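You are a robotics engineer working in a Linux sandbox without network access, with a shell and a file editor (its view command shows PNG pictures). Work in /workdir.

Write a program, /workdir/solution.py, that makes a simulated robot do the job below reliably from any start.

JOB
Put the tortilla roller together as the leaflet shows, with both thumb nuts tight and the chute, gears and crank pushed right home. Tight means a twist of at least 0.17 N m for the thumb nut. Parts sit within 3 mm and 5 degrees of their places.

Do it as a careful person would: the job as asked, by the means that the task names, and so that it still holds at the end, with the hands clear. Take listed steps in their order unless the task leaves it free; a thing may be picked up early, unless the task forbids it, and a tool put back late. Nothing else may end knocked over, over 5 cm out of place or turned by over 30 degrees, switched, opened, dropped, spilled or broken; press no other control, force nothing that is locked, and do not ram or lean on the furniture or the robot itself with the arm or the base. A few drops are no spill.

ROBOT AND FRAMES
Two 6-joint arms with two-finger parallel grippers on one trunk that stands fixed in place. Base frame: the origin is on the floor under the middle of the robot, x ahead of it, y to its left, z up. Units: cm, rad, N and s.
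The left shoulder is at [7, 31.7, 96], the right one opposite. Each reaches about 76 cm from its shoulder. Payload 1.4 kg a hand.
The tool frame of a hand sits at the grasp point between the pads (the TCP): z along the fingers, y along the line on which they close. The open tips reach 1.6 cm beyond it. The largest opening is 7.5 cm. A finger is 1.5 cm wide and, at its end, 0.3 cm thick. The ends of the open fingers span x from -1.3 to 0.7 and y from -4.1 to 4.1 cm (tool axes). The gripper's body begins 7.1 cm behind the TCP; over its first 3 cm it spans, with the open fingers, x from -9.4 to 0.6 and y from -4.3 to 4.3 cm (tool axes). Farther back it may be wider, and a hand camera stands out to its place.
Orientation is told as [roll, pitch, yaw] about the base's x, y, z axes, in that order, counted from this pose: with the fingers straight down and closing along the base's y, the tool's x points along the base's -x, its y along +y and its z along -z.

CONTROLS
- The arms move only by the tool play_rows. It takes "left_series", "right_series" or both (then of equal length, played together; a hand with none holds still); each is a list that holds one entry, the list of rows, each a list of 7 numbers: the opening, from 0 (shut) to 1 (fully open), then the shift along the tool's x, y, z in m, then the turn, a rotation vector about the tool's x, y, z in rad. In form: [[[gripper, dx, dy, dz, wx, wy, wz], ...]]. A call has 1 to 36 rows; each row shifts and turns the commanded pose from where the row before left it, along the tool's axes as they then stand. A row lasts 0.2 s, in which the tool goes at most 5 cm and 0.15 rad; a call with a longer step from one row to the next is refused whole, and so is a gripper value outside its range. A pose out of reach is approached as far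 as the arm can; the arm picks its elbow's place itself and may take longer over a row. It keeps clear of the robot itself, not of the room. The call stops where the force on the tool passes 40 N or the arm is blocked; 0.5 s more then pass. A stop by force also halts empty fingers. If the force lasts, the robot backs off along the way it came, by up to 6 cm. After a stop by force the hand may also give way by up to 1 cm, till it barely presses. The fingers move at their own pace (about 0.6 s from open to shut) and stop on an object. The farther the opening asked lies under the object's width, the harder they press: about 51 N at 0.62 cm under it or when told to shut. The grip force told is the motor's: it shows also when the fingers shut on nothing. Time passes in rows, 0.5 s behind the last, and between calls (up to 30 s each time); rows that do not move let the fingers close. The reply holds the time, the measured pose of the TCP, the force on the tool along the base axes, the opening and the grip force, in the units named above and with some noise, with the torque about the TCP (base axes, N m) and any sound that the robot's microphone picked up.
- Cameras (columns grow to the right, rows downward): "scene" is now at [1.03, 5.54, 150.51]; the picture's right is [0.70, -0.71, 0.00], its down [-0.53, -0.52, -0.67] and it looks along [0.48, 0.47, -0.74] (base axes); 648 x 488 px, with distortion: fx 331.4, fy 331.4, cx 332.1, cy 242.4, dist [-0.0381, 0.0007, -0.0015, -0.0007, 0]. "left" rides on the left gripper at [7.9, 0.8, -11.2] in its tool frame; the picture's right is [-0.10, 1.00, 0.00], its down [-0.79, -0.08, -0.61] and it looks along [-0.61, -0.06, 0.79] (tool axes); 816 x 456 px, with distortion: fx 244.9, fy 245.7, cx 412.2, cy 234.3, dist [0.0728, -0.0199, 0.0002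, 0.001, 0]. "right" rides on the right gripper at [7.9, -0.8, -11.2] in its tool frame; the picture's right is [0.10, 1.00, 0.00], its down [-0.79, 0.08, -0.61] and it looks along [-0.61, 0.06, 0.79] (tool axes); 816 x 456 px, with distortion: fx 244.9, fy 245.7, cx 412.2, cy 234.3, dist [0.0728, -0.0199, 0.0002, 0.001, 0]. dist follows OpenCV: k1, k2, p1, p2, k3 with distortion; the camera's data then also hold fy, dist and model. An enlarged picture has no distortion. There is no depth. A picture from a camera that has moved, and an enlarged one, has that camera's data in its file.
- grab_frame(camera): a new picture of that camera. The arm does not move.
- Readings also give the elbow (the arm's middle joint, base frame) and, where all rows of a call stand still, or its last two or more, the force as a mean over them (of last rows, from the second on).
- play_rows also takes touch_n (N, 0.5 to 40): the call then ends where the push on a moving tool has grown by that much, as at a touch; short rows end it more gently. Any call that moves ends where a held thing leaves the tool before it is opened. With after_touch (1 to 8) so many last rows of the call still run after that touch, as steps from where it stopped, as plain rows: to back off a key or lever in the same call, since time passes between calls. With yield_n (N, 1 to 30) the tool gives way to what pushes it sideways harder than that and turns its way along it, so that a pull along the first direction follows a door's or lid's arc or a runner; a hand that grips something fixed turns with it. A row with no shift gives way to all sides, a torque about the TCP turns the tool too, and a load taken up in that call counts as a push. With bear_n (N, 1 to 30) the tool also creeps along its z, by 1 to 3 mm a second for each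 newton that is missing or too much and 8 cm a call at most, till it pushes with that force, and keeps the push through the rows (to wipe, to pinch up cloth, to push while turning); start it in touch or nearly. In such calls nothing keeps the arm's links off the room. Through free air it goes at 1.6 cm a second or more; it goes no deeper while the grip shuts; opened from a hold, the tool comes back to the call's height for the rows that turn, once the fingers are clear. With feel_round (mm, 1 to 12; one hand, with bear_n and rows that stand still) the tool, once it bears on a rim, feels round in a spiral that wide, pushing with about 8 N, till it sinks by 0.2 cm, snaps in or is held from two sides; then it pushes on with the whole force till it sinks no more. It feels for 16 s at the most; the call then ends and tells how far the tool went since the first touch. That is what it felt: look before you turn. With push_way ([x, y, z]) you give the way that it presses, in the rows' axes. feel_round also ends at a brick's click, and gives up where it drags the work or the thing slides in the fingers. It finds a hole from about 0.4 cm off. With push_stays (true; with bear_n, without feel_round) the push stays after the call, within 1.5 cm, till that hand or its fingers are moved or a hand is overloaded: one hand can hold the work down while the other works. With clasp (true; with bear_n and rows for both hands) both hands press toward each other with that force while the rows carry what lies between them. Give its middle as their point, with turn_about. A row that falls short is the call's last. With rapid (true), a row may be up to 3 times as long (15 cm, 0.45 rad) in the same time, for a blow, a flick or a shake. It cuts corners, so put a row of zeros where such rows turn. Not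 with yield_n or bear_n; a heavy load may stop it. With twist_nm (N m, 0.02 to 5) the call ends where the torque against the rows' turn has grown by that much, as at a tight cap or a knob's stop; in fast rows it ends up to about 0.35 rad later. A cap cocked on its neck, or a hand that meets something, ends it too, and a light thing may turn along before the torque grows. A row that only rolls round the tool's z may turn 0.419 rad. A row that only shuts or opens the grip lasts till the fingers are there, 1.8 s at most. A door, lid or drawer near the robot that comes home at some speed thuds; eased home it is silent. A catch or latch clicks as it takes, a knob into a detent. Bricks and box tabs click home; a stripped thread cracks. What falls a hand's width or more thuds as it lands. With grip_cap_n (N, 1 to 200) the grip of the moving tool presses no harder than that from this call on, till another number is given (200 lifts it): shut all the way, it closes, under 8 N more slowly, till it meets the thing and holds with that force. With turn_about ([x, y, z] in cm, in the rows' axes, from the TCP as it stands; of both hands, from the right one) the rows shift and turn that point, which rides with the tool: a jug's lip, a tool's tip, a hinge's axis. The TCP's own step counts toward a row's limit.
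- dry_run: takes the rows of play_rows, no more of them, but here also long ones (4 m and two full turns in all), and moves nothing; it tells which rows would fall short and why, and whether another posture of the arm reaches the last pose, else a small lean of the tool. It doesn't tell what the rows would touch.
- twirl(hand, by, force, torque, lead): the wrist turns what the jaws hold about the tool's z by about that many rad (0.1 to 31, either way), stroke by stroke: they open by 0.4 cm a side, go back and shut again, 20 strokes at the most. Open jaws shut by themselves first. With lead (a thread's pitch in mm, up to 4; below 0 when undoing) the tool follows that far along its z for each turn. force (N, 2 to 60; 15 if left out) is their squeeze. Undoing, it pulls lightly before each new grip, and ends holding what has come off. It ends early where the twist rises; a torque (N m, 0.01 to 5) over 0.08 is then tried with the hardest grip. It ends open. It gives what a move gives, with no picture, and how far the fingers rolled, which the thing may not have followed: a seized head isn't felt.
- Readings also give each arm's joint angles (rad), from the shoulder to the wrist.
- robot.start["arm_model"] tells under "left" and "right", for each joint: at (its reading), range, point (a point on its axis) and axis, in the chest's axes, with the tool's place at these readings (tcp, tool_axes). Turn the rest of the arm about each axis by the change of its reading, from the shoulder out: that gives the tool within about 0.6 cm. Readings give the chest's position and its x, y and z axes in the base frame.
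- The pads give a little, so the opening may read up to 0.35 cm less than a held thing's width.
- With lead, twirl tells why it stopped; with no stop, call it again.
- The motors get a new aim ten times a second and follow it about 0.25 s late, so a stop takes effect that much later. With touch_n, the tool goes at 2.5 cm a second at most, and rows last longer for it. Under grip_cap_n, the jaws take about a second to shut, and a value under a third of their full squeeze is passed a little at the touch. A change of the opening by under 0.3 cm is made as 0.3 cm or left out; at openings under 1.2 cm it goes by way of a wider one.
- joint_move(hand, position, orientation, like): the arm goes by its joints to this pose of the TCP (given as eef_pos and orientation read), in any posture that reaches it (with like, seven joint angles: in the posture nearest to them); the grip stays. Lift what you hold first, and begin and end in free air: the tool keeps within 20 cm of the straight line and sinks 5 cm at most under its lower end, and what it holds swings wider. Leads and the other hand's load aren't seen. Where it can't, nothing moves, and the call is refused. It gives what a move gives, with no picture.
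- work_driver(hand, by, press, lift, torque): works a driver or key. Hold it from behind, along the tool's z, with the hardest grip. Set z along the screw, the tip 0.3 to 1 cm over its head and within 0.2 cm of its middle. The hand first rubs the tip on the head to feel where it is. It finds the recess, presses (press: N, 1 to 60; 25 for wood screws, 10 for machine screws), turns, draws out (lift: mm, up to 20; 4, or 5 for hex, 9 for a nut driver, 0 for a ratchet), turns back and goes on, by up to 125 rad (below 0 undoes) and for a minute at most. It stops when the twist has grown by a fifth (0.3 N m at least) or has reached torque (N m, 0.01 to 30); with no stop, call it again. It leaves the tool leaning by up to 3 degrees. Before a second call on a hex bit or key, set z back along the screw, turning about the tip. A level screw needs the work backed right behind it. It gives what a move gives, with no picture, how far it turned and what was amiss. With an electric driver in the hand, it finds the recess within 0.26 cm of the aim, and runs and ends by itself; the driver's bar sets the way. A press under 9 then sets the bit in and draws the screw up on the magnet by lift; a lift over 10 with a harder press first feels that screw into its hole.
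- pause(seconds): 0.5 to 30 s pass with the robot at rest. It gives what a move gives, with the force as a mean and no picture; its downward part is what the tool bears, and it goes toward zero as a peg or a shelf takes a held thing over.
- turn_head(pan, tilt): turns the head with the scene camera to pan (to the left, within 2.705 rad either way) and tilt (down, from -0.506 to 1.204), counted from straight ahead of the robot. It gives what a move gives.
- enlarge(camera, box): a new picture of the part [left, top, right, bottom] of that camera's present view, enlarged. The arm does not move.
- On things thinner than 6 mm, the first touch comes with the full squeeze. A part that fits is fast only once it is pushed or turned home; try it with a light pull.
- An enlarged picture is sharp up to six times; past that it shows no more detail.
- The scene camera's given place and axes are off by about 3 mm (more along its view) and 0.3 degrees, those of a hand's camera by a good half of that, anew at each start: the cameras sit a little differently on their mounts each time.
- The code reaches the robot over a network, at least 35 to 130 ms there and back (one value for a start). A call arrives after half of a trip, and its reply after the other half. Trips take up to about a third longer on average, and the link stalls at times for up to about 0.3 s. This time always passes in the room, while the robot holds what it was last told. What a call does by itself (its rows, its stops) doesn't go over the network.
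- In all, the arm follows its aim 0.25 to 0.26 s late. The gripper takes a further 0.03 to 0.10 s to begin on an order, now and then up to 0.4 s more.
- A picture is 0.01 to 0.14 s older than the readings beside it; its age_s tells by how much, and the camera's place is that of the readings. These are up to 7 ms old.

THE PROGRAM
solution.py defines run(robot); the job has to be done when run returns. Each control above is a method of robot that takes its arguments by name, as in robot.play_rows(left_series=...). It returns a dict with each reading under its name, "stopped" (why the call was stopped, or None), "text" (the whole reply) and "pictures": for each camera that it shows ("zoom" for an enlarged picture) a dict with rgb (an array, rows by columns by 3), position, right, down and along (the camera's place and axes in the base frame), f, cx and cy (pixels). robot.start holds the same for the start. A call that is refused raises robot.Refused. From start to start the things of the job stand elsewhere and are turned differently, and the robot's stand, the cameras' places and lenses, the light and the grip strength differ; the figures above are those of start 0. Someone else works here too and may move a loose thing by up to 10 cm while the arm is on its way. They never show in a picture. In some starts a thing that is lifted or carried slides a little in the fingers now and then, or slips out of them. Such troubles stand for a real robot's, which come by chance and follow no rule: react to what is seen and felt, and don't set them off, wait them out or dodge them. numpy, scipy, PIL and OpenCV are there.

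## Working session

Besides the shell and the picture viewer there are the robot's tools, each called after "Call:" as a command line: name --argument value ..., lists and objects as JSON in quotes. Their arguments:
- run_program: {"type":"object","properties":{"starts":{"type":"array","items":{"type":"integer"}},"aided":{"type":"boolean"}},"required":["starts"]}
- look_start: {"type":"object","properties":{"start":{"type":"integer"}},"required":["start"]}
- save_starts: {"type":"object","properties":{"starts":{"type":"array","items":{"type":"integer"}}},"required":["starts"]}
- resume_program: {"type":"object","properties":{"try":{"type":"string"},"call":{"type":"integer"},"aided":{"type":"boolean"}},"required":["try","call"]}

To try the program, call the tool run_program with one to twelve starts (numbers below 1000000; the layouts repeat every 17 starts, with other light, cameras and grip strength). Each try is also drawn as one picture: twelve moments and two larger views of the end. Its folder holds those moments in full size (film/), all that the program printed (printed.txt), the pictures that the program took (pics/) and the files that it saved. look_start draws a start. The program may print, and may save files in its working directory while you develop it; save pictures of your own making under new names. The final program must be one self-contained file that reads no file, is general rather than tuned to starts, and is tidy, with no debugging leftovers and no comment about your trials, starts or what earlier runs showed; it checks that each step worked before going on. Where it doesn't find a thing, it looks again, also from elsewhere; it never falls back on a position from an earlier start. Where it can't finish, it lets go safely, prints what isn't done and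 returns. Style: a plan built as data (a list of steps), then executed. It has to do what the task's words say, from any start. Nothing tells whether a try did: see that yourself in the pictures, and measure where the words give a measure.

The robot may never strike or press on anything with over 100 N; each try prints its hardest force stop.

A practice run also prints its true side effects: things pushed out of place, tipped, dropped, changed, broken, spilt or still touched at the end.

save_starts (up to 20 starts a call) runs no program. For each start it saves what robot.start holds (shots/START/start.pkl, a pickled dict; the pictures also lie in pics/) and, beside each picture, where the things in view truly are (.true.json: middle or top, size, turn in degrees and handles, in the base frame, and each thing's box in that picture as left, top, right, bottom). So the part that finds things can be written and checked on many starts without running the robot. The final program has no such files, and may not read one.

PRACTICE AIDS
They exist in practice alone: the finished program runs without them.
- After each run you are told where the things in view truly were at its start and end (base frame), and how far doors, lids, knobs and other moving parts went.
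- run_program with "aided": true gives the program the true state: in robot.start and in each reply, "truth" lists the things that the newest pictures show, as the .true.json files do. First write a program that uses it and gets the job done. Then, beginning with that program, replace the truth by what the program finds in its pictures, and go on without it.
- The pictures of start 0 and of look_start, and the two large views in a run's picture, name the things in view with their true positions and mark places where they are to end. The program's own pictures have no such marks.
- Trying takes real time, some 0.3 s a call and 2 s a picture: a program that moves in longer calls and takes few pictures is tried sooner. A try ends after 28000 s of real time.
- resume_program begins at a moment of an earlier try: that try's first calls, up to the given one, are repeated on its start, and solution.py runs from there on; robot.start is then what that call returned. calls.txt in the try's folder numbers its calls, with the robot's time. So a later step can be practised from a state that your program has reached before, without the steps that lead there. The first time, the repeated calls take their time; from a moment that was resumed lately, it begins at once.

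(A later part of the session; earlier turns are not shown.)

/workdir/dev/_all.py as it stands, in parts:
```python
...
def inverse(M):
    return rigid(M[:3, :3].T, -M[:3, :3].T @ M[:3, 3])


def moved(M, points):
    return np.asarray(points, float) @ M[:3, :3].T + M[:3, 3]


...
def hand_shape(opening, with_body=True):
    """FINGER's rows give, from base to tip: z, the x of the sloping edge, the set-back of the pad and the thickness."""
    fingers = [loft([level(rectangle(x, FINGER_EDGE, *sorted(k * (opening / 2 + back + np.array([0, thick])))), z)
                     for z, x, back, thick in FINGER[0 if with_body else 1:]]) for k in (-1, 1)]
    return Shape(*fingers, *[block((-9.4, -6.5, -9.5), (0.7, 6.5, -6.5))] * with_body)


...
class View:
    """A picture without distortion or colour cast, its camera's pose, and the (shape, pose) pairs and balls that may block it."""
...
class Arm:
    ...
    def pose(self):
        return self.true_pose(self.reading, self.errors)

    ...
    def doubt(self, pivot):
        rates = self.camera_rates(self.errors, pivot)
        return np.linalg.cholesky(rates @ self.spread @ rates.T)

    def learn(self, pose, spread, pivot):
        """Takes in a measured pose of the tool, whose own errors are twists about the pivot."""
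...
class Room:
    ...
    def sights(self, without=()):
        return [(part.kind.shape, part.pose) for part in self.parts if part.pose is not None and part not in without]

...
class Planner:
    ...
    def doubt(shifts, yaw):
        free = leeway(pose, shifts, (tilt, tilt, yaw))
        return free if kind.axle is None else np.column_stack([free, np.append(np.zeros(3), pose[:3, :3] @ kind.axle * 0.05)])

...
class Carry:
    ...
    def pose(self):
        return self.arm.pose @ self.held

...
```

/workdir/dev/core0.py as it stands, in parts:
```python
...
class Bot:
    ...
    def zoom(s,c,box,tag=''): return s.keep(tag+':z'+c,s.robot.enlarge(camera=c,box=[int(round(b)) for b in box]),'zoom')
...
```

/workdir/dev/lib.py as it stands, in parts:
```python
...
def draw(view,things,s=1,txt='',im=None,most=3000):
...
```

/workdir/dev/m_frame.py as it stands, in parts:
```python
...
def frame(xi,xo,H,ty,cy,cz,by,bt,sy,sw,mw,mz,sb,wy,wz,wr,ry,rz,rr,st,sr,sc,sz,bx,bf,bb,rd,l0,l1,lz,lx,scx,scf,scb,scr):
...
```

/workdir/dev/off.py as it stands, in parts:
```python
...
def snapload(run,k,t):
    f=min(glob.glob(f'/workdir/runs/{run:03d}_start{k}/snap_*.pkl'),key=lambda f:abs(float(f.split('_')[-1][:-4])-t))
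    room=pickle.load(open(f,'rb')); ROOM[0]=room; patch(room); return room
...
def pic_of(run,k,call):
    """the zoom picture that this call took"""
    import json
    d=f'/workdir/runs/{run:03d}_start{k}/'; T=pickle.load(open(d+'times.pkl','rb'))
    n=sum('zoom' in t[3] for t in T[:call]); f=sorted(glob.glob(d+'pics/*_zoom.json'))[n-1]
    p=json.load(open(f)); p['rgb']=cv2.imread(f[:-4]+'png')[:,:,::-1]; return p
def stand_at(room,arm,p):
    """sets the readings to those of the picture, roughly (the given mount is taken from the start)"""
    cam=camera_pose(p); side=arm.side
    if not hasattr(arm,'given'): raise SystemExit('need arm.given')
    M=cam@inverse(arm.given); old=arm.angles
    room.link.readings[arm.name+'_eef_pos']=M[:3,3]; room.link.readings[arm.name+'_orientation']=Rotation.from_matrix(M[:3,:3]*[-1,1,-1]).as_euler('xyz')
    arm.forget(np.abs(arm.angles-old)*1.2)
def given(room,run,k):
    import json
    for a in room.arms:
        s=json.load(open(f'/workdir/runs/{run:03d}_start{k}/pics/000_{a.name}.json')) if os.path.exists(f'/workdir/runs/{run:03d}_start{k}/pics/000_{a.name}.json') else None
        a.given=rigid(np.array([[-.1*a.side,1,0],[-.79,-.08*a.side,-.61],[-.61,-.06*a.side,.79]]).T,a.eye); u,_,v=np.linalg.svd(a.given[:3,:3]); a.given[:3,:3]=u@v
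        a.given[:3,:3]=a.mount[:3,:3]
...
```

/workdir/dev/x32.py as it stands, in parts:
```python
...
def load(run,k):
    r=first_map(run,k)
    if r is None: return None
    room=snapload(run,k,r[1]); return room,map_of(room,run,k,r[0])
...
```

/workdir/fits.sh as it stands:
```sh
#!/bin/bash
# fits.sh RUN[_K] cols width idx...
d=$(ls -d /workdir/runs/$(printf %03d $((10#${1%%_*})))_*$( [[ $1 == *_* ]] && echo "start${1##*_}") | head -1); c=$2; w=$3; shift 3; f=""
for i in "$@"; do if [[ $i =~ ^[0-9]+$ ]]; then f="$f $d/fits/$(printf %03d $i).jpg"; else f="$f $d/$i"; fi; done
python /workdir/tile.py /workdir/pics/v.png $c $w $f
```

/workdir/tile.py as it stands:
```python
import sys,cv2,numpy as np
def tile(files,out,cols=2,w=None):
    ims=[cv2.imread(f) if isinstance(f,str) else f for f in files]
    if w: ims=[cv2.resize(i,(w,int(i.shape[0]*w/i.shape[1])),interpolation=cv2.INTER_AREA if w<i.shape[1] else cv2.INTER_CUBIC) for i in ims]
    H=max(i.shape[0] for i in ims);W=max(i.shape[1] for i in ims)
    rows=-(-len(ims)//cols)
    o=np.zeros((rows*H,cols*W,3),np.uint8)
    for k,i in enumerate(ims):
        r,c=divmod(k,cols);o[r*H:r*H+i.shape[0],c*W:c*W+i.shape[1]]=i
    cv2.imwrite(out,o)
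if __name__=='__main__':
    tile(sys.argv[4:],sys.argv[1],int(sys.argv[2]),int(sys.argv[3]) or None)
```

```bash
cd /workdir; awk '/^== tighten the right/{f=1} /^== put a gear on the plain/{f=0} f' runs/059_start61/log.txt | grep -vE "fit#.* (nut)" | awk '/fit#/{c++; if(c>1) next} !/fit#/{c=0} 1' | cut -c1-150 | head -90; ./fits.sh 059_start61 3 520 272 277 297 298 319 321 324 332 335
```

```text
== tighten the right thumb nut (call 280, t=516, real 710)
   call281 right {} p=[54.67, -0.95, 90.69] f=[0.9, 0.3, 1.3] tq=[-0.04, 0.04, -0.03] o=3.38 g=0.0  
   fit#272 frame m=0.82 w=0.79 n=319 d=[0.04 0.26 0.06] [0.6 0.8 0.1] 0.2s
   call284 right {} p=[55.14, -1.14, 88.04] f=[5.8, 1.6, 0.6] tq=[-0.07, 0.01, 0.0] o=3.38 g=0.1  
   call285 right {'rapid': True, 'twist_nm': 0.294} p=[54.97, -1.18, 87.84] f=[-7.9, -1.5, -0.8] tq=[0.12, 0.01, -0.02] o=2.28 g=51.1 stopped in row 3
   call286 right {'rapid': True} p=[54.9, -1.01, 88.44] f=[-3.9, -0.3, 0.5] tq=[-0.05, 0.01, -0.02] o=3.38 g=0.1  
   call287 right {} p=[54.86, -1.09, 88.05] f=[6.4, 1.6, 0.4] tq=[0.02, 0.02, 0.0] o=3.38 g=0.1  
   call288 right {} p=[54.89, -1.1, 88.0] f=[1.2, 0.3, 0.1] tq=[0.0, 0.05, -0.04] o=2.3 g=50.9  
  grip 2.3
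   call289 right {} p=[54.85, -1.03, 88.02] f=[-5.1, -2.2, -0.3] tq=[0.17, -0.15, 0.09] o=2.3 g=51.0  
   call290 right {} p=[54.62, -1.07, 87.88] f=[7.3, -0.5, -0.3] tq=[0.17, 0.01, 0.08] o=2.28 g=51.0  
   call291 right {} p=[54.56, -1.08, 87.77] f=[4.0, -1.6, 2.1] tq=[0.03, -0.05, 0.02] o=2.28 g=51.6  
   call292 right {} p=[54.51, -1.06, 87.65] f=[-7.0, -3.9, -0.1] tq=[0.15, -0.28, 0.06] o=2.28 g=51.2  
   call293 right {} p=[54.48, -1.08, 87.63] f=[2.4, -0.1, 1.6] tq=[-0.15, 0.01, 0.05] o=2.28 g=51.2  
   call294 right {} p=[54.4, -1.04, 87.57] f=[4.3, -0.4, -0.3] tq=[0.05, -0.06, 0.04] o=2.28 g=50.9  
   call295 right {} p=[54.35, -0.98, 87.47] f=[-7.1, -6.4, 2.2] tq=[0.06, -0.43, 0.1] o=2.28 g=51.1  
   call296 right {} p=[54.31, -0.98, 87.46] f=[1.3, -1.0, 2.3] tq=[-0.13, -0.04, 0.06] o=2.28 g=50.6  
   call297 right {} p=[54.3, -0.98, 87.42] f=[2.2, -1.1, 1.7] tq=[-0.13, -0.02, 0.04] o=2.28 g=50.9  
   call298 right {'rapid': True} p=[54.48, -1.23, 87.59] f=[-4.4, -1.3, -1.0] tq=[-0.03, 0.02, -0.04] o=3.38 g=0.9  
   call299 right {} p=[55.47, -1.12, 88.24] f=[-0.8, 0.1, -0.5] tq=[0.03, 0.0, 0.0] o=3.38 g=0.0  
   call300 right {} p=[54.96, -1.26, 88.22] f=[-7.1, -1.3, 0.2] tq=[-0.04, -0.06, -0.03] o=3.38 g=0.1  
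   call301 right {'rapid': True, 'twist_nm': 0.294} p=[54.21, -0.1, 88.18] f=[-4.9, -6.1, 0.3] tq=[0.01, 0.01, 0.05] o=2.28 g=51.3  
   call302 right {'rapid': True} p=[54.89, -1.09, 87.96] f=[7.2, 2.1, -0.4] tq=[0.04, 0.03, -0.01] o=3.37 g=0.1  
   call303 right {'rapid': True, 'twist_nm': 0.294} p=[54.32, -0.14, 87.85] f=[3.4, 3.3, 0.0] tq=[-0.28, 0.2, 0.02] o=2.26 g=51.1  
   call304 right {'rapid': True} p=[54.58, -1.17, 87.91] f=[-9.6, -1.2, -0.7] tq=[-0.03, 0.0, 0.0] o=3.38 g=1.4  
   call305 right {} p=[55.36, -1.26, 88.08] f=[6.8, 2.0, 0.1] tq=[-0.01, 0.09, 0.01] o=3.37 g=0.1  
   call306 right {} p=[54.92, -1.02, 87.98] f=[-6.7, -0.7, 0.1] tq=[-0.02, -0.08, -0.02] o=3.37 g=0.1  
   call307 right {'rapid': True, 'twist_nm': 0.294} p=[54.17, -0.08, 87.79] f=[-3.7, -5.1, 0.9] tq=[-0.16, 0.02, 0.06] o=2.24 g=50.8  
   call308 right {'rapid': True} p=[54.68, -1.22, 88.1] f=[4.7, 1.2, 0.8] tq=[-0.09, 0.02, -0.03] o=3.35 g=0.0  
   fit#277 frame m=0.05 w=0.04 n=349 d=[-0.38  0.42  0.3 ] [ 1.   1.2 -0.1] 0.2s
   call311 right {} p=[54.9, -1.0, 88.2] f=[2.3, 1.9, 1.0] tq=[0.04, -0.01, 0.02] o=3.35 g=0.0  
   call313 right {} p=[54.9, -1.01, 88.19] f=[2.3, 1.0, 0.2] tq=[0.07, 0.03, -0.01] o=3.35 g=0.2  
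   call314 right {} p=[55.0, -1.37, 87.79] f=[6.4, 1.7, 1.0] tq=[-0.02, 0.06, -0.03] o=3.35 g=0.1  
   call315 right {'rapid': True, 'twist_nm': 0.294} p=[54.15, -0.18, 87.67] f=[-4.2, -4.7, 0.1] tq=[-0.2, 0.0, 0.04] o=2.24 g=51.6  
   call316 right {'rapid': True} p=[54.66, -1.15, 87.93] f=[2.2, 1.0, 0.8] tq=[-0.06, 0.02, 0.02] o=3.45 g=0.0  
   call317 right {} p=[55.38, -1.22, 88.01] f=[-2.3, -0.9, 0.4] tq=[0.02, 0.0, 0.05] o=3.43 g=0.1  
   call318 right {} p=[54.85, -1.16, 87.78] f=[-7.8, -1.2, 0.1] tq=[-0.06, -0.07, -0.03] o=3.43 g=0.1  
   call319 right {'rapid': True, 'twist_nm': 0.294} p=[54.19, -0.11, 87.73] f=[-3.8, -4.6, -0.4] tq=[-0.09, 0.0, 0.02] o=2.23 g=51.1  
   call320 right {'rapid': True} p=[54.65, -1.05, 87.61] f=[2.7, 1.1, 1.0] tq=[-0.08, 0.04, -0.05] o=3.43 g=0.2  
   call321 right {} p=[55.26, -1.11, 87.98] f=[-2.9, 0.0, 0.0] tq=[-0.01, 0.05, -0.03] o=3.43 g=0.0  
   call322 right {} p=[55.02, -1.32, 87.84] f=[-0.8, -0.6, 1.2] tq=[0.02, 0.01, 0.03] o=3.43 g=0.0  
   call323 right {'rapid': True, 'twist_nm': 0.294} p=[54.14, -0.1, 87.69] f=[-4.1, -5.3, 0.6] tq=[-0.09, 0.14, 0.07] o=2.24 g=51.7  
   call324 right {'rapid': True} p=[54.85, -1.23, 87.91] f=[6.1, 1.7, 1.4] tq=[-0.03, 0.04, 0.0] o=3.43 g=0.0  
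   call325 right {'rapid': True, 'twist_nm': 0.294} p=[54.31, -0.25, 87.7] f=[-3.6, -4.2, 0.2] tq=[-0.16, 0.02, 0.03] o=2.24 g=50.6  
   call326 right {'rapid': True} p=[54.6, -1.13, 87.61] f=[0.7, -0.2, 1.9] tq=[-0.09, 0.04, 0.0] o=3.45 g=0.1  
   call327 right {} p=[55.46, -1.17, 87.83] f=[-4.1, -0.9, -0.5] tq=[0.02, -0.01, 0.02] o=3.43 g=0.1  
   call328 right {} p=[54.81, -1.1, 87.67] f=[3.7, 0.5, 0.6] tq=[-0.04, 0.05, -0.03] o=3.43 g=0.1  
   call329 right {'rapid': True, 'twist_nm': 0.294} p=[54.11, 0.03, 87.61] f=[-5.5, -6.5, -0.6] tq=[0.02, -0.01, 0.07] o=2.24 g=50.8  
   call330 right {'rapid': True} p=[54.6, -1.39, 87.77] f=[2.4, 1.1, 1.5] tq=[-0.1, 0.09, -0.06] o=3.35 g=0.2  
   call332 right {} p=[55.21, -1.05, 88.18] f=[2.9, 1.3, 1.0] tq=[0.07, 0.03, 0.02] o=3.35 g=0.1  
   call334 right {} p=[55.2, -1.06, 88.17] f=[2.3, 0.8, -0.7] tq=[0.08, 0.01, 0.02] o=3.35 g=0.0  
   fit#288 frame m=0.67 w=0.65 n=372 d=[-0.06  0.15  0.07] [0.5 0.5 0.1] 0.2s
   call336 right {} p=[55.2, -1.07, 88.16] f=[2.1, 0.4, 0.2] tq=[0.08, -0.01, 0.03] o=3.35 g=0.1  
   call338 right {} p=[55.2, -1.07, 88.15] f=[2.1, 0.7, -0.3] tq=[0.04, -0.02, -0.01] o=3.35 g=0.1  
   call339 right {} p=[54.79, -1.25, 87.41] f=[1.5, 0.4, 0.5] tq=[0.03, 0.05, 0.02] o=3.35 g=0.0  
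   call340 right {} p=[54.79, -0.86, 87.68] f=[-6.8, -1.1, -1.1] tq=[0.02, -0.01, 0.0] o=3.35 g=0.0  
   call341 right {'rapid': True, 'twist_nm': 0.294} p=[54.29, -0.08, 87.64] f=[-4.1, -6.7, -0.3] tq=[-0.13, -0.09, 0.09] o=2.24 g=51.6  
   call342 right {'rapid': True} p=[54.59, -1.26, 87.67] f=[0.0, 0.5, 1.8] tq=[-0.07, 0.05, -0.04] o=3.43 g=0.0  
   call343 right {} p=[55.28, -1.11, 87.9] f=[2.1, 0.8, 1.1] tq=[0.03, 0.01, -0.01] o=3.43 g=0.0  
   call344 right {} p=[55.03, -1.16, 87.45] f=[3.7, 1.0, 0.1] tq=[0.01, 0.01, -0.02] o=3.43 g=0.1  
   call345 right {'rapid': True, 'twist_nm': 0.294} p=[54.14, -0.0, 87.37] f=[-3.9, -5.8, -0.2] tq=[-0.02, 0.06, 0.06] o=2.24 g=51.3  
   call346 right {'rapid': True} p=[54.63, -1.43, 87.73] f=[-5.2, -0.8, 0.2] tq=[-0.06, 0.06, 0.01] o=3.35 g=0.1  
   call347 right {} p=[55.25, -0.91, 87.72] f=[-8.5, -2.6, 0.2] tq=[-0.06, -0.02, -0.02] o=3.35 g=0.0  
   call348 right {} p=[54.95, -1.08, 87.58] f=[7.5, 1.8, -0.4] tq=[0.0, 0.04, -0.01] o=3.35 g=0.2  
   call349 right {'rapid': True, 'twist_nm': 0.294} p=[54.11, 0.02, 87.48] f=[-3.0, -5.3, 0.2] tq=[0.02, 0.06, 0.04] o=2.24 g=51.1  
   call350 right {'rapid': True} p=[54.62, -1.28, 87.7] f=[-2.6, -0.8, 1.4] tq=[-0.04, 0.03, -0.05] o=3.45 g=0.3  
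   call351 right {} p=[55.3, -1.08, 87.52] f=[-3.8, 0.0, 0.4] tq=[0.01, 0.02, 0.02] o=3.45 g=0.0  
   call352 right {} p=[55.0, -1.21, 87.54] f=[-7.7, -0.6, -0.6] tq=[-0.03, -0.06, 0.03] o=3.45 g=0.1  
   call353 right {'rapid': True, 'twist_nm': 0.294} p=[54.21, -0.11, 87.55] f=[-3.2, -4.5, 0.2] tq=[-0.03, 0.0, 0.03] o=2.24 g=50.8  
   call354 right {'rapid': True} p=[54.69, -1.21, 87.6] f=[4.8, 1.8, 1.5] tq=[-0.06, 0.11, 0.01] o=3.43 g=0.1  
   call355 right {'rapid': True, 'twist_nm': 0.294} p=[54.49, -0.28, 87.9] f=[-4.3, -5.5, 0.9] tq=[-0.07, -0.07, 0.01] o=2.23 g=51.3  
   call356 right {'rapid': True} p=[54.78, -0.84, 87.4] f=[0.5, 0.4, 1.9] tq=[-0.11, 0.04, 0.03] o=3.42 g=0.2  
   fit#293 frame m=0.24 w=0.05 n=444 d=[-0.77 -0.11 -0.16] [-0.3  2.1 -0.6] 0.2s
   call359 right {} p=[55.24, -0.75, 89.36] f=[-0.2, 0.2, -0.8] tq=[0.01, -0.03, -0.03] o=3.42 g=0.1  
   fit#301 frame m=0.06 w=0.03 n=345 d=[-0.25  0.   -0.17] [-0.1 -0.   0.5] 0.1s
   call362 right {} p=[55.46, -0.7, 91.54] f=[4.5, 2.1, -0.2] tq=[0.03, 0.02, 0.02] o=3.42 g=0.1  
   call363 right {} p=[19.44, -38.57, 102.02] f=[1.1, 0.3, 1.8] tq=[0.03, -0.02, 0.0] o=3.42 g=0.2  
   fit#312 frame m=0.72 w=0.67 n=508 d=[-0.   -0.    0.01] [ 0. -0.  0.] 0.1s
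 gauge right stud 0.24
Setback at "tighten the right thumb nut": the nut is not made out on its stud.
== tighten the right thumb nut AFTER SETBACK (call 364, t=653, real 840)
   call365 left {} p=[17.68, 38.29, 104.81] f=[-1.2, 0.0, -2.5] tq=[0.0, -0.02, -0.03] o=3.35 g=0.0  
   call372 left {} p=[19.28, 39.63, 102.48] f=[0.1, -1.1, -1.0] tq=[0.07, -0.05, 0.04] o=3.35 g=0.0  
   call373 right {} p=[54.97, -1.04, 89.67] f=[3.2, 0.9, 1.4] tq=[-0.03, 0.05, 0.03] o=3.42 g=0.0  
   fit#319 frame m=0.69 w=0.66 n=372 d=[-0.28  0.   -0.36] [ 0.2  1.3 -0. ] 0.2s
   call376 right {} p=[54.92, -1.06, 89.5] f=[2.2, -0.5, 1.2] tq=[-0.02, 0.06, -0.02] o=3.42 g=0.0  
   call378 right {} p=[54.92, -1.07, 89.49] f=[1.6, -0.5, 0.9] tq=[-0.03, 0.06, -0.02] o=3.42 g=0.1  
   call379 right {} p=[54.73, -0.94, 91.42] f=[4.8, 1.0, -0.5] tq=[-0.01, 0.04, 0.02] o=3.42 g=0.1  
   call381 right {} p=[54.74, -0.94, 91.38] f=[-2.8, -1.3, -0.9] tq=[-0.04, -0.03, 0.03] o=3.42 g=0.1  
   call383 right {} p=[54.74, -0.94, 91.39] f=[-2.5, -0.3, -1.7] tq=[-0.02, -0.03, 0.02] o=3.42 g=0.0  ls: cannot access '/workdir/runs/059_*startstart61': No such file or directory
[ WARN:0@0.026] global loadsave.cpp:275 findDecoder imread_('/fits/272.jpg'): can't open/read file: check file path/integrity
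[ WARN:0@0.026] global loadsave.cpp:275 findDecoder imread_('/fits/277.jpg'): can't open/read file: check file path/integrity
[ WARN:0@0.026] global loadsave.cpp:275 findDecoder imread_('/fits/297.jpg'): can't open/read file: check file path/integrity
[ WARN:0@0.026] global loadsave.cpp:275 findDecoder imread_('/fits/298.jpg'): can't open/read file: check file path/integrity
[ WARN:0@0.026] global loadsave.cpp:275 findDecoder imread_('/fits/319.jpg'): can't open/read file: check file path/integrity
[ WARN:0@0.026] global loadsave.cpp:275 findDecoder imread_('/fits/321.jpg'): can't open/read file: check file path/integrity
[ WARN:0@0.026] global loadsave.cpp:275 findDecoder imread_('/fits/324.jpg'): can't open/read file: check file path/integrity
[ WARN:0@0.026] global loadsave.cpp:275 findDecoder imread_('/fits/332.jpg'): can't open/read file: check file path/integrity
[ WARN:0@0.026] global loadsave.cpp:275 findDecoder imread_('/fits/335.jpg'): can't open/read file: check file path/integrity
Traceback (most recent call last):
  File "/workdir/tile.py", line 12, in <module>
    tile(sys.argv[4:],sys.argv[1],int(sys.argv[2]),int(sys.argv[3]) or None)
    ~~~~^^^^^^^^^^^^^^^^^^^^^^^^^^^^^^^^^^^^^^^^^^^^^^^^^^^^^^^^^^^^^^^^^^^^
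  File "/workdir/tile.py", line 4, in tile
    if w: ims=[cv2.resize(i,(w,int(i.shape[0]*w/i.shape[1])),interpolation=cv2.INTER_AREA if w<i.shape[1] else cv2.INTER_CUBIC) for i in ims]
                                   ^^^^^^^
AttributeError: 'NoneType' object has no attribute 'shape'
```

View /workdir/pics/v.png

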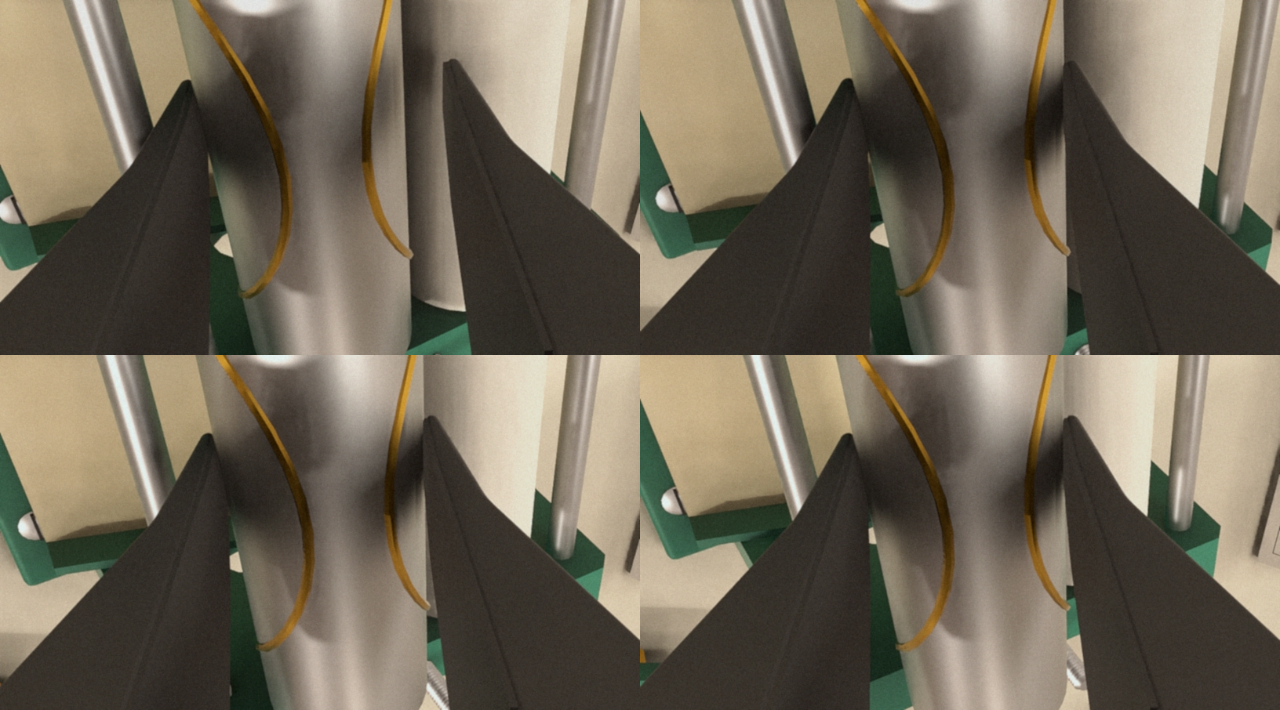

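```bash
cd /workdir; ./fits.sh 059_61 3 520 272 277 297 298 319 321 324 332 288; grep -nE "^(30[6-9]|31[0-4]|33[0-8]|35[6-9]|37[3-9]|38[0-3])\b" runs/059_start61/calls.txt | cut -c1-200 | head -40; ls runs/059_start61/pics | sed -n 1,6p
```

```text
306:306 554.4 s play_rows
307:307 557.4 s play_rows
308:308 560.2 s play_rows
309:309 560.3 s enlarge
310:310 561.3 s enlarge
311:311 562.3 s play_rows
312:312 562.4 s enlarge
313:313 563.4 s play_rows
314:314 564.8 s play_rows
330:330 600.0 s play_rows
331:331 600.1 s enlarge
332:332 601.1 s play_rows
333:333 601.2 s enlarge
334:334 602.2 s play_rows
335:335 602.6 s enlarge
336:336 603.7 s play_rows
337:337 603.7 s enlarge
338:338 604.8 s play_rows
356:356 642.1 s play_rows
357:357 642.1 s enlarge
358:358 642.8 s enlarge
359:359 645.0 s play_rows
373:373 663.6 s play_rows
374:374 663.7 s enlarge
375:375 664.1 s enlarge
376:376 665.1 s play_rows
377:377 665.2 s enlarge
378:378 666.2 s play_rows
379:379 668.5 s play_rows
380:380 668.6 s enlarge
381:381 669.6 s play_rows
382:382 669.7 s enlarge
383:383 670.7 s play_rows
000_left.json
000_left.png
000_right.json
000_right.png
000_scene.json
000_scene.png
```

View /workdir/pics/v.png

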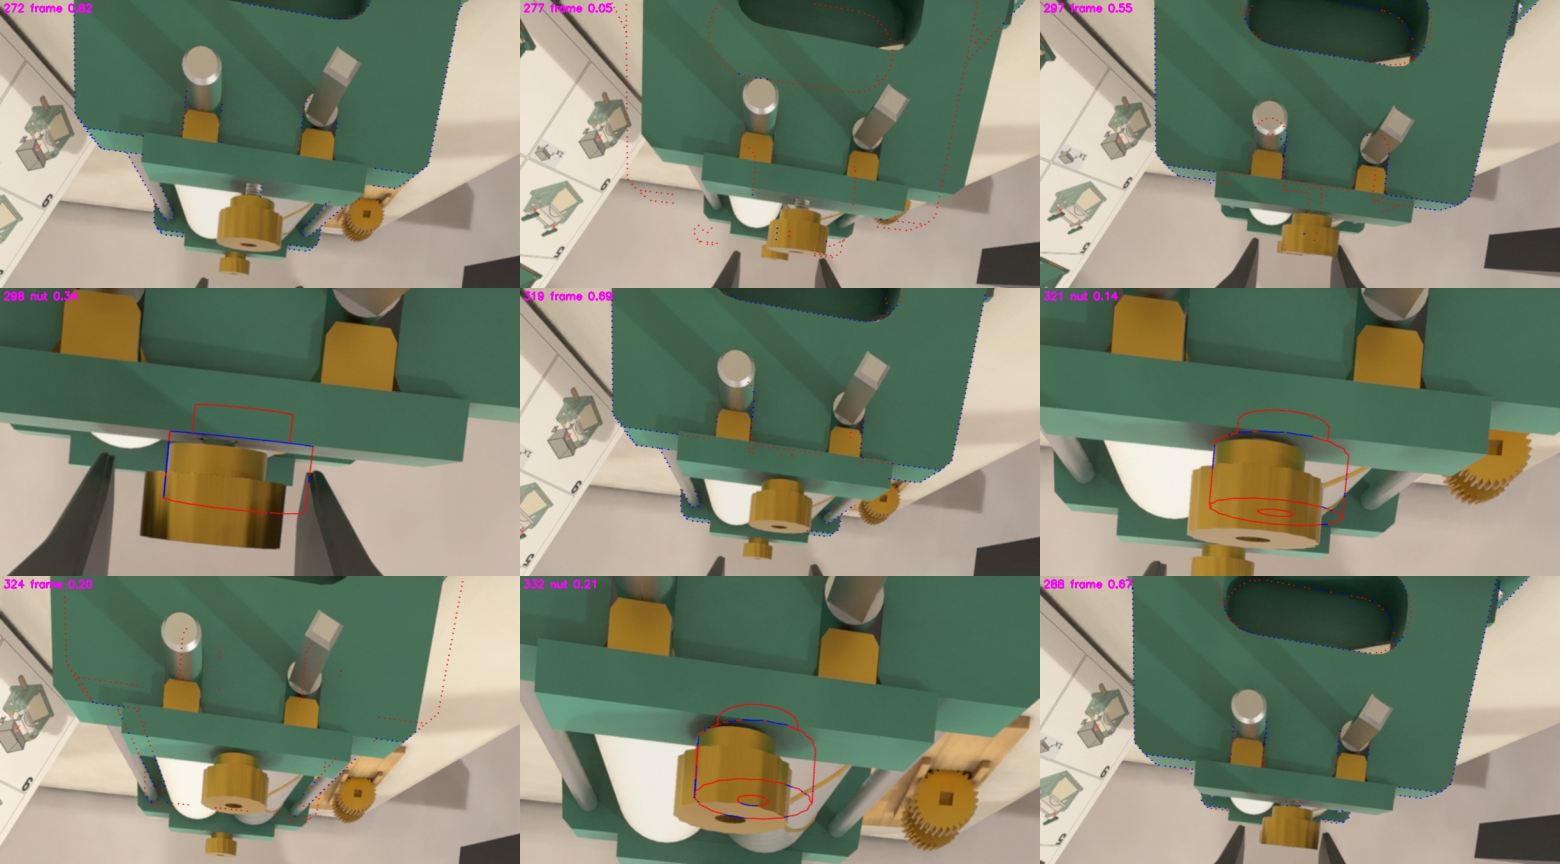

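```bash
cd /workdir; ls runs/059_start61/pics | grep -E "^(30[89]|31[0-3]|33[0-8]|35[78]|37[4-9]|38[0-3])" | grep json | tr '\n' ' '; python - <<'E'
import json,glob,numpy as np
fs=sorted(glob.glob('/workdir/runs/059_start61/pics/*.json'))
print(len(fs), fs[150:153]); print(open(fs[150]).read()[:900])
E
```

```text
308_zoom.json 310_zoom.json 312_zoom.json 374_zoom.json 376_zoom.json 224 ['/workdir/runs/059_start61/pics/446_zoom.json', '/workdir/runs/059_start61/pics/448_zoom.json', '/workdir/runs/059_start61/pics/469_zoom.json']
{"position": [55.97, -14.75, 89.25], "right": [-0.9965, -0.0831, -0.0046], "down": [-0.0012, -0.0394, 0.9992], "along": [-0.0832, 0.9958, 0.0392], "f": 1268.9, "cx": 393.9, "cy": 571.9, "age_s": 0.034}
```

```bash
cd /workdir; python - <<'E'
import json,glob,numpy as np,re
d='/workdir/runs/059_start61/'
calls=[l.split() for l in open(d+'calls.txt') if l[0].isdigit()]
pc=[c for c in calls if c[3] in('enlarge',)]
fs=sorted(f for f in glob.glob(d+'pics/*zoom.json'))
print(len(pc),len(fs))
for c,f in zip(pc,fs):
    if 280<int(c[0])<392:
        j=json.load(open(f)); print(c[:2],f[-13:],j['position'],j['along'],j['down'],j['age_s'])
E
```

```text
219 219
['282', '521.2'] 319_zoom.json [55.8, -14.73, 90.63] [-0.0852, 0.9957, 0.0373] [-0.015, -0.0388, 0.9991] 0.019
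['283', '521.6'] 320_zoom.json [55.81, -14.7, 90.62] [-0.0853, 0.9957, 0.0371] [-0.0146, -0.0386, 0.9991] 0.037
['309', '560.3'] 347_zoom.json [55.89, -14.84, 88.06] [-0.0739, 0.9959, 0.0518] [-0.0166, -0.0532, 0.9984] 0.022
['310', '561.3'] 348_zoom.json [55.92, -14.81, 87.89] [-0.0755, 0.9956, 0.0563] [-0.0177, -0.0577, 0.9982] 0.018
['312', '562.4'] 350_zoom.json [55.91, -14.81, 87.88] [-0.0754, 0.9956, 0.0562] [-0.0175, -0.0576, 0.9982] 0.046
['331', '600.1'] 370_zoom.json [55.92, -15.0, 87.73] [-0.075, 0.9957, 0.0557] [-0.006, -0.0563, 0.9984] 0.019
['333', '601.2'] 372_zoom.json [56.24, -14.86, 87.77] [-0.0766, 0.9951, 0.0635] [-0.0232, -0.0655, 0.9976] 0.024
['335', '602.6'] 374_zoom.json [56.24, -14.87, 87.76] [-0.0765, 0.9951, 0.0633] [-0.0229, -0.0653, 0.9976] 0.037
['337', '603.7'] 376_zoom.json [56.23, -14.87, 87.76] [-0.0764, 0.9951, 0.0632] [-0.0227, -0.0651, 0.9976] 0.032
['357', '642.1'] 397_zoom.json [55.87, -14.58, 87.01] [-0.0706, 0.9953, 0.0672] [-0.0088, -0.0679, 0.9977] 0.022
['358', '642.8'] 398_zoom.json [55.92, -14.56, 86.91] [-0.0704, 0.9952, 0.0684] [-0.0131, -0.0695, 0.9975] 0.045
['360', '645.0'] 401_zoom.json [56.2, -14.54, 88.85] [-0.0718, 0.9949, 0.0705] [-0.0245, -0.0724, 0.9971] 0.031
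['361', '645.9'] 402_zoom.json [56.2, -14.54, 88.86] [-0.0718, 0.9949, 0.0706] [-0.0247, -0.0725, 0.9971] 0.02
['364', '653.1'] 405_zoom.json [2.56, 0.99, 149.59] [0.5708, 0.0784, -0.8174] [-0.8098, -0.1112, -0.5761] 0.02
['366', '655.1'] 407_zoom.json [2.56, 0.98, 149.59] [0.5708, 0.0784, -0.8174] [-0.8098, -0.1112, -0.5761] 0.027
['367', '655.2'] 408_zoom.json [2.56, 0.99, 149.59] [0.5708, 0.0784, -0.8174] [-0.8098, -0.1112, -0.5761] 0.036
['368', '655.3'] 409_zoom.json [2.56, 0.99, 149.59] [0.5708, 0.0784, -0.8174] [-0.8098, -0.1112, -0.5761] 0.036
['369', '655.5'] 410_zoom.json [2.56, 0.99, 149.59] [0.5708, 0.0784, -0.8174] [-0.8098, -0.1112, -0.5761] 0.022
['370', '655.5'] 411_zoom.json [2.56, 0.99, 149.59] [0.5708, 0.0784, -0.8174] [-0.8098, -0.1112, -0.5761] 0.021
['371', '655.7'] 412_zoom.json [2.56, 0.99, 149.59] [0.5708, 0.0784, -0.8174] [-0.8098, -0.1112, -0.5761] 0.041
['374', '663.7'] 415_zoom.json [56.09, -14.82, 89.64] [-0.0819, 0.9961, 0.0341] [0.0025, -0.034, 0.9994] 0.027
['375', '664.1'] 416_zoom.json [56.03, -14.87, 89.53] [-0.0818, 0.9961, 0.0329] [0.0056, -0.0327, 0.9994] 0.025
['377', '665.2'] 418_zoom.json [56.03, -14.87, 89.52] [-0.0818, 0.9961, 0.0329] [0.0055, -0.0327, 0.9994] 0.047
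['380', '668.6'] 421_zoom.json [55.83, -14.73, 91.35] [-0.0836, 0.9959, 0.0346] [0.0014, -0.0346, 0.9994] 0.023
['382', '669.7'] 423_zoom.json [55.85, -14.72, 91.37] [-0.0838, 0.9959, 0.0349] [0.0005, -0.035, 0.9994] 0.018
['384', '671.5'] 425_zoom.json [55.86, -14.71, 91.38] [-0.0839, 0.9959, 0.0351] [0.0, -0.0352, 0.9994] 0.046
['386', '672.6'] 427_zoom.json [55.86, -14.71, 91.39] [-0.0839, 0.9959, 0.0352] [-0.0002, -0.0353, 0.9994] 0.04
['390', '680.9'] 432_zoom.json [2.56, 0.98, 149.59] [0.5708, 0.0784, -0.8174] [-0.8098, -0.1112, -0.5761] 0.028
```

```bash
cd /workdir; cat dev/off.py; cat src/d_vision.py | sed -n 95,238p
```

```text
from full import *
def snapload(run,k,t):
    f=min(glob.glob(f'/workdir/runs/{run:03d}_start{k}/snap_*.pkl'),key=lambda f:abs(float(f.split('_')[-1][:-4])-t))
    room=pickle.load(open(f,'rb')); ROOM[0]=room; patch(room); return room
def closest(room,arm,angles,opening,without=(),n=4,load=None):
    c,r=arm.balls(angles,opening); out=[]
    if load is not None: c=moved(links(arm.side,angles)[-1],load); r=np.zeros(len(c))
    groups={'robot':ROBOT_SOLIDS,'worktop':placed(WORKTOP,room.frame),'frame':placed(FRAME_SOLIDS,room.frame),**{f'{p.kind.name}{i}':p.solids for i,p in enumerate(room.parts) if p.pose is not None and p not in without},**{o.name:o.solids() for o in room.arms if o is not arm}}
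    for g,s in groups.items():
        d=Obstacles(s).distance(c,9.)-r; k=d.argmin(); out.append((round(d[k],2),g,k,(HAND[k,:4].round(1).tolist() if k<len(HAND) and load is None else ''),moved(inverse(room.frame),c[k]).round(1).tolist()))
    for o in sorted(out)[:n]: print('   ',o)
def pic_of(run,k,call):
    """the zoom picture that this call took"""
    import json
    d=f'/workdir/runs/{run:03d}_start{k}/'; T=pickle.load(open(d+'times.pkl','rb'))
    n=sum('zoom' in t[3] for t in T[:call]); f=sorted(glob.glob(d+'pics/*_zoom.json'))[n-1]
    p=json.load(open(f)); p['rgb']=cv2.imread(f[:-4]+'png')[:,:,::-1]; return p
def stand_at(room,arm,p):
    """sets the readings to those of the picture, roughly (the given mount is taken from the start)"""
    cam=camera_pose(p); side=arm.side
    if not hasattr(arm,'given'): raise SystemExit('need arm.given')
    M=cam@inverse(arm.given); old=arm.angles
    room.link.readings[arm.name+'_eef_pos']=M[:3,3]; room.link.readings[arm.name+'_orientation']=Rotation.from_matrix(M[:3,:3]*[-1,1,-1]).as_euler('xyz')
    arm.forget(np.abs(arm.angles-old)*1.2)
def given(room,run,k):
    import json
    for a in room.arms:
        s=json.load(open(f'/workdir/runs/{run:03d}_start{k}/pics/000_{a.name}.json')) if os.path.exists(f'/workdir/runs/{run:03d}_start{k}/pics/000_{a.name}.json') else None
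        a.given=rigid(np.array([[-.1*a.side,1,0],[-.79,-.08*a.side,-.61],[-.61,-.06*a.side,.79]]).T,a.eye); u,_,v=np.linalg.svd(a.given[:3,:3]); a.given[:3,:3]=u@v
        a.given[:3,:3]=a.mount[:3,:3]
def map_of(room,run,k,first):
    tiles=[View(p,room.head.correction@camera_pose(p),gains=room.head.gains) for p in (pic_of(run,k,c) for c in range(first,first+6))]
    v=table_map(room,tiles); v.balls=room.arm_balls(); return v
        return self.slopes[step, paint]


class Outline:
    """The visible edge spots of a shape in one view, and the picture's edges near them."""

    def __init__(self, shape, pose, view, most=700):
        self.view, self.paints, self.to_camera = view, shape.paints, inverse(view.pose)
        M = self.to_camera @ pose
        edges, share = shape.edge_spots(M, view, most)
        spots = moved(M, shape.on_edges(edges, share)[0])
        clear = ~shape.hides(M, spots)
        for other, place in view.blocked_by:
            clear[clear] = ~other.hides(self.to_camera @ place, spots[clear])
        if view.balls is not None:
            clear &= ~behind_balls(spots, moved(self.to_camera, view.balls[0]), view.balls[1])
        self.edges, self.share = edges[clear], share[clear]
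        self.painted = shape.painted[self.edges]
        self.points, ways = shape.on_edges(self.edges, self.share)
        self.pixels = self.at(pose)
        along = view.pixels(moved(M, self.points + ways * 0.01)) - self.pixels
        self.along = along / np.maximum(np.linalg.norm(along, axis=1, keepdims=True), 1e-12)
        self.across = self.along[:, ::-1] * [1, -1]
        self.ways = np.round(np.arctan2(self.across[:, 1], self.across[:, 0]) * 8 / np.pi).astype(int) % 8

    def at(self, pose):
        return self.view.pixels(moved(self.to_camera @ pose, self.points))

    def agreement(self, pixels, step):
        """The mean edge strength under the spots, for a stack of places of them."""
        cell = np.floor((pixels + 0.5) / step).astype(int) + 1
        total = 0
        for k, paint in enumerate(self.paints):
            maps, own = self.view.edge_maps(step, paint), self.painted == k
            columns, rows = np.clip(cell[..., own, 0], 0, maps.shape[2] - 1), np.clip(cell[..., own, 1], 0, maps.shape[1] - 1)
            total = total + maps[self.ways[own], rows, columns].sum(-1)
        return total / max(len(self.ways), 1)

    def search(self, reach):
        """Finds the strongest few edges across each spot."""
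        steps = np.arange(-reach - 2, reach + 3, dtype=np.float32)
        line = self.pixels[:, None] + self.across[:, None] * steps[:, None]
        profile = sum(cv2.remap(self.view.tones, np.float32(line + self.along[:, None] * k), None, cv2.INTER_LINEAR,
                                borderMode=cv2.BORDER_REPLICATE) for k in (-3, -1.5, 0, 1.5, 3)) / 5
        slope = np.linalg.norm(profile[:, 2:] - profile[:, :-2], axis=2) / 2
        before, here, after = slope[:, :-2], slope[:, 1:-1], slope[:, 2:]
        painted = np.choose(self.painted[:, None], [cv2.remap(self.view.paint(name), np.float32(line), None, cv2.INTER_LINEAR)
                                                    for name in self.paints])
        peaks = np.where((here > before) & (here >= after) & (here > 2.5), here, 0) * np.maximum(painted[:, :-4], painted[:, 4:])
        places = steps[2:-2] + 0.5 * (before - after) / np.minimum(before - 2 * here + after, -1e-6)
        best = np.argsort(-peaks, axis=1)[:, :4]
        peaks = np.take_along_axis(peaks, best, 1)
        self.offsets = np.where(peaks > 0, np.take_along_axis(places, best, 1), 1e3)
        self.strengths = peaks ** 2 / (peaks ** 2 + 7 ** 2) * np.sqrt(peaks / np.maximum(peaks[:, :1], 1e-6))

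    def support(self):
        """How strong an edge runs right through each spot, from 0 to 1."""
        self.search(3)
        return (self.strengths * np.exp(-0.5 * (self.offsets / 0.9) ** 2)).max(1)

    def slide(self, pose):
        return ((self.at(pose) - self.pixels) * self.across).sum(1)

    def pull(self, slide, blur):
        """How far each spot should slide to meet its edge, and how surely."""
        apart = self.offsets - slide[:, None]
        likely = self.strengths * np.exp(-0.5 * (apart / blur) ** 2)
        total = likely.sum(1) + 1e-9
        return (likely * apart).sum(1) / total, total / (total + 0.1)


def leeway(pose, shifts, turns, axes=None):
    """The twists (columns, one sigma each) by which a pose may be wrong, along the given axes."""
    axes = np.eye(3) if axes is None else axes[:3, :3]
    return np.block([[axes * np.broadcast_to(shifts, 3), np.zeros((3, 3))],
                     [np.zeros((3, 3)), axes * np.broadcast_to(turns, 3)]])


class Fit:
    """The pose of a shape that best meets the edges in the views, starting from a guess.
    `match` is the share of its outline that is met, `weakest` that share in the direction where it is least."""

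    def __init__(self, shape, guess, views, doubt, reach=None, pivot=None, most=700, start=0):
        self.shape, self.guess, self.views, self.doubt, self.most = shape, guess, views, doubt, most
        self.pivot = moved(guess, (shape.low + shape.high) / 2) if pivot is None else pivot
        self.state, self.firmness = np.zeros(doubt.shape[1]) + start, np.eye(doubt.shape[1])
        self.match, self.weakest, self.count = 0.0, 0.0, 0
        if reach is None:
            scale = max(view.focal[0] / norm(view.pose[:3, 3] - self.pivot) for view in views)
            reach = 3 * scale * max(np.linalg.norm(doubt[:3], 2), np.linalg.norm(doubt[3:], 2) * norm(shape.high - shape.low) / 4)
        for step, needed, span in ((8, 70, 200), (4, 24, 70), (2, 7, 16)):
            if reach > needed:
                self.sweep(min(reach, span), step)
                reach = 2.5 * step
        for span, blurs in ((10, (5, 4, 3)), (6, (2.5, 2, 1.5)), (3, (1.2, 1, 0.8))):
            if span <= max(reach, 3) * 2:
                self.settle(span, blurs)
        self.pose = self.pose_at(self.state)
        self.spread = doubt @ np.linalg.inv(self.firmness) @ doubt.T

    def pose_at(self, state):
        return nudge(self.doubt @ state, self.pivot) @ self.guess

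    def outlines(self, most):
        found = [Outline(self.shape, self.pose_at(self.state), view, most) for view in self.views]
        return [outline for outline in found if len(outline.points) >= 8]

    def nudged(self):
        return [self.pose_at(self.state + step) for step in np.eye(len(self.state)) * 1e-3]

    def sweep(self, reach, step):
        """Tries the three ways in which the doubt moves the outline most, on a grid."""
        outlines = self.outlines(250)
        if not outlines:
            return
        rates = [np.stack([o.at(pose) - o.pixels for pose in self.nudged()], -1) * 1e3 for o in outlines]
        stacked = np.concatenate(rates).reshape(-1, len(self.state))
        _, sizes, ways = np.linalg.svd(stacked, full_matrices=False)
        sizes = sizes[:3] / np.sqrt(len(stacked) / 2)
        spans = [np.arange(-n, n + 1) * step / size for size in sizes for n in [int(min(reach, 3.5 * size) / step)]]
        grid = np.stack(np.meshgrid(*spans), -1).reshape(-1, len(spans))
        states = grid[(grid ** 2).sum(1) < 14] @ ways[:len(spans)]
        score = sum(o.agreement(o.pixels + np.einsum('nak,gk->gna', rate, states, optimize=True), step) * len(o.points)
                    for o, rate in zip(outlines, rates))
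        self.state = self.state + states[np.argmax(score * np.exp(-0.02 * ((states + self.state) ** 2).sum(1)))]

    def settle(self, span, blurs):
        outlines = self.outlines(self.most)
        self.count = sum(len(o.points) for o in outlines)
        if not outlines:
            return
        for outline in outlines:
            outline.search(span)
        rates = np.concatenate([np.stack([o.slide(pose) for pose in self.nudged()], 1) * 1e3 for o in outlines])
        worth = np.concatenate([np.full(len(o.points), min(0.4, 120 / len(o.points))) for o in outlines])
        for blur in np.repeat(blurs, 3):
            pose = self.pose_at(self.state)
            pull, sure = (np.concatenate(x) for x in zip(*(o.pull(o.slide(pose), blur) for o in outlines)))
            weighted = rates.T * sure * worth / max(blur / 2, 0.6) ** 2
            self.firmness = weighted @ rates + np.eye(len(self.state))
            self.state = self.state + 1.3 * np.linalg.solve(self.firmness, weighted @ pull - self.state)
        across = np.concatenate([o.across for o in outlines])
        self.match = float(sure.mean())
        self.weakest = np.linalg.eigvals(np.linalg.solve(across.T @ across + np.eye(2), across.T * sure @ across)).real.min()
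```

```bash
cd /workdir/dev; cat > /tmp/a.py <<'E'
from off import *
room=snapload(59,61,516); arm=room.arms[1]; print(arm.eye, arm.mount[:3,3], room.arms[0].eye)
given(room,59,61)
ims=[]
for c in (282,309,357,374):
    p=pic_of(59,61,c); stand_at(room,arm,p)
    print(c,p['f'],p['cx'],p['cy'],p['rgb'].shape, arm.angles)
    view=View(p,arm.pose@arm.mount,[(hand_shape(3.4),arm.pose)],arm.gains); view.blocked_by+=room.sights()
    ims.append(draw(view,[(FRAME,room.frame)]))
    pivot=moved(room.frame,(0,0,8)); doubt=1.5*arm.doubt(pivot); print(np.sqrt(np.diag(doubt@doubt.T)))
    for reach,start in SIGHTING_STARTS[:4]: f=Fit(FRAME,room.frame,[view],doubt,reach,pivot,1200,start)
    if c==282: 
        f=Fit(FRAME,room.frame,[view],doubt,None,pivot,1200); arm.learn(room.frame@inverse(f.pose)@arm.pose,f.spread+FIT_FLOOR,pivot)
cv2.imwrite('/workdir/pics/v.png',np.vstack([np.hstack(ims[:2]),np.hstack(ims[2:])]))
E
mkdir -p /tmp/w; cd /tmp/w; PYTHONPATH=/workdir/dev python /tmp/a.py
```

```text
Traceback (most recent call last):
  File "/tmp/a.py", line 1, in <module>
    from off import *
  File "/workdir/dev/off.py", line 1, in <module>
    from full import *
  File "/workdir/dev/full.py", line 2, in <module>
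    from run import *
  File "/workdir/dev/run.py", line 2, in <module>
    from lib import *
  File "/workdir/dev/lib.py", line 3, in <module>
    exec(compile(_src,'/workdir/dev/_all.py','exec'))
    ~~~~^^^^^^^^^^^^^^^^^^^^^^^^^^^^^^^^^^^^^^^^^^^^^
  File "/workdir/dev/_all.py", line 6, in <module>
    import cv2
ModuleNotFoundError: No module named 'cv2'
```

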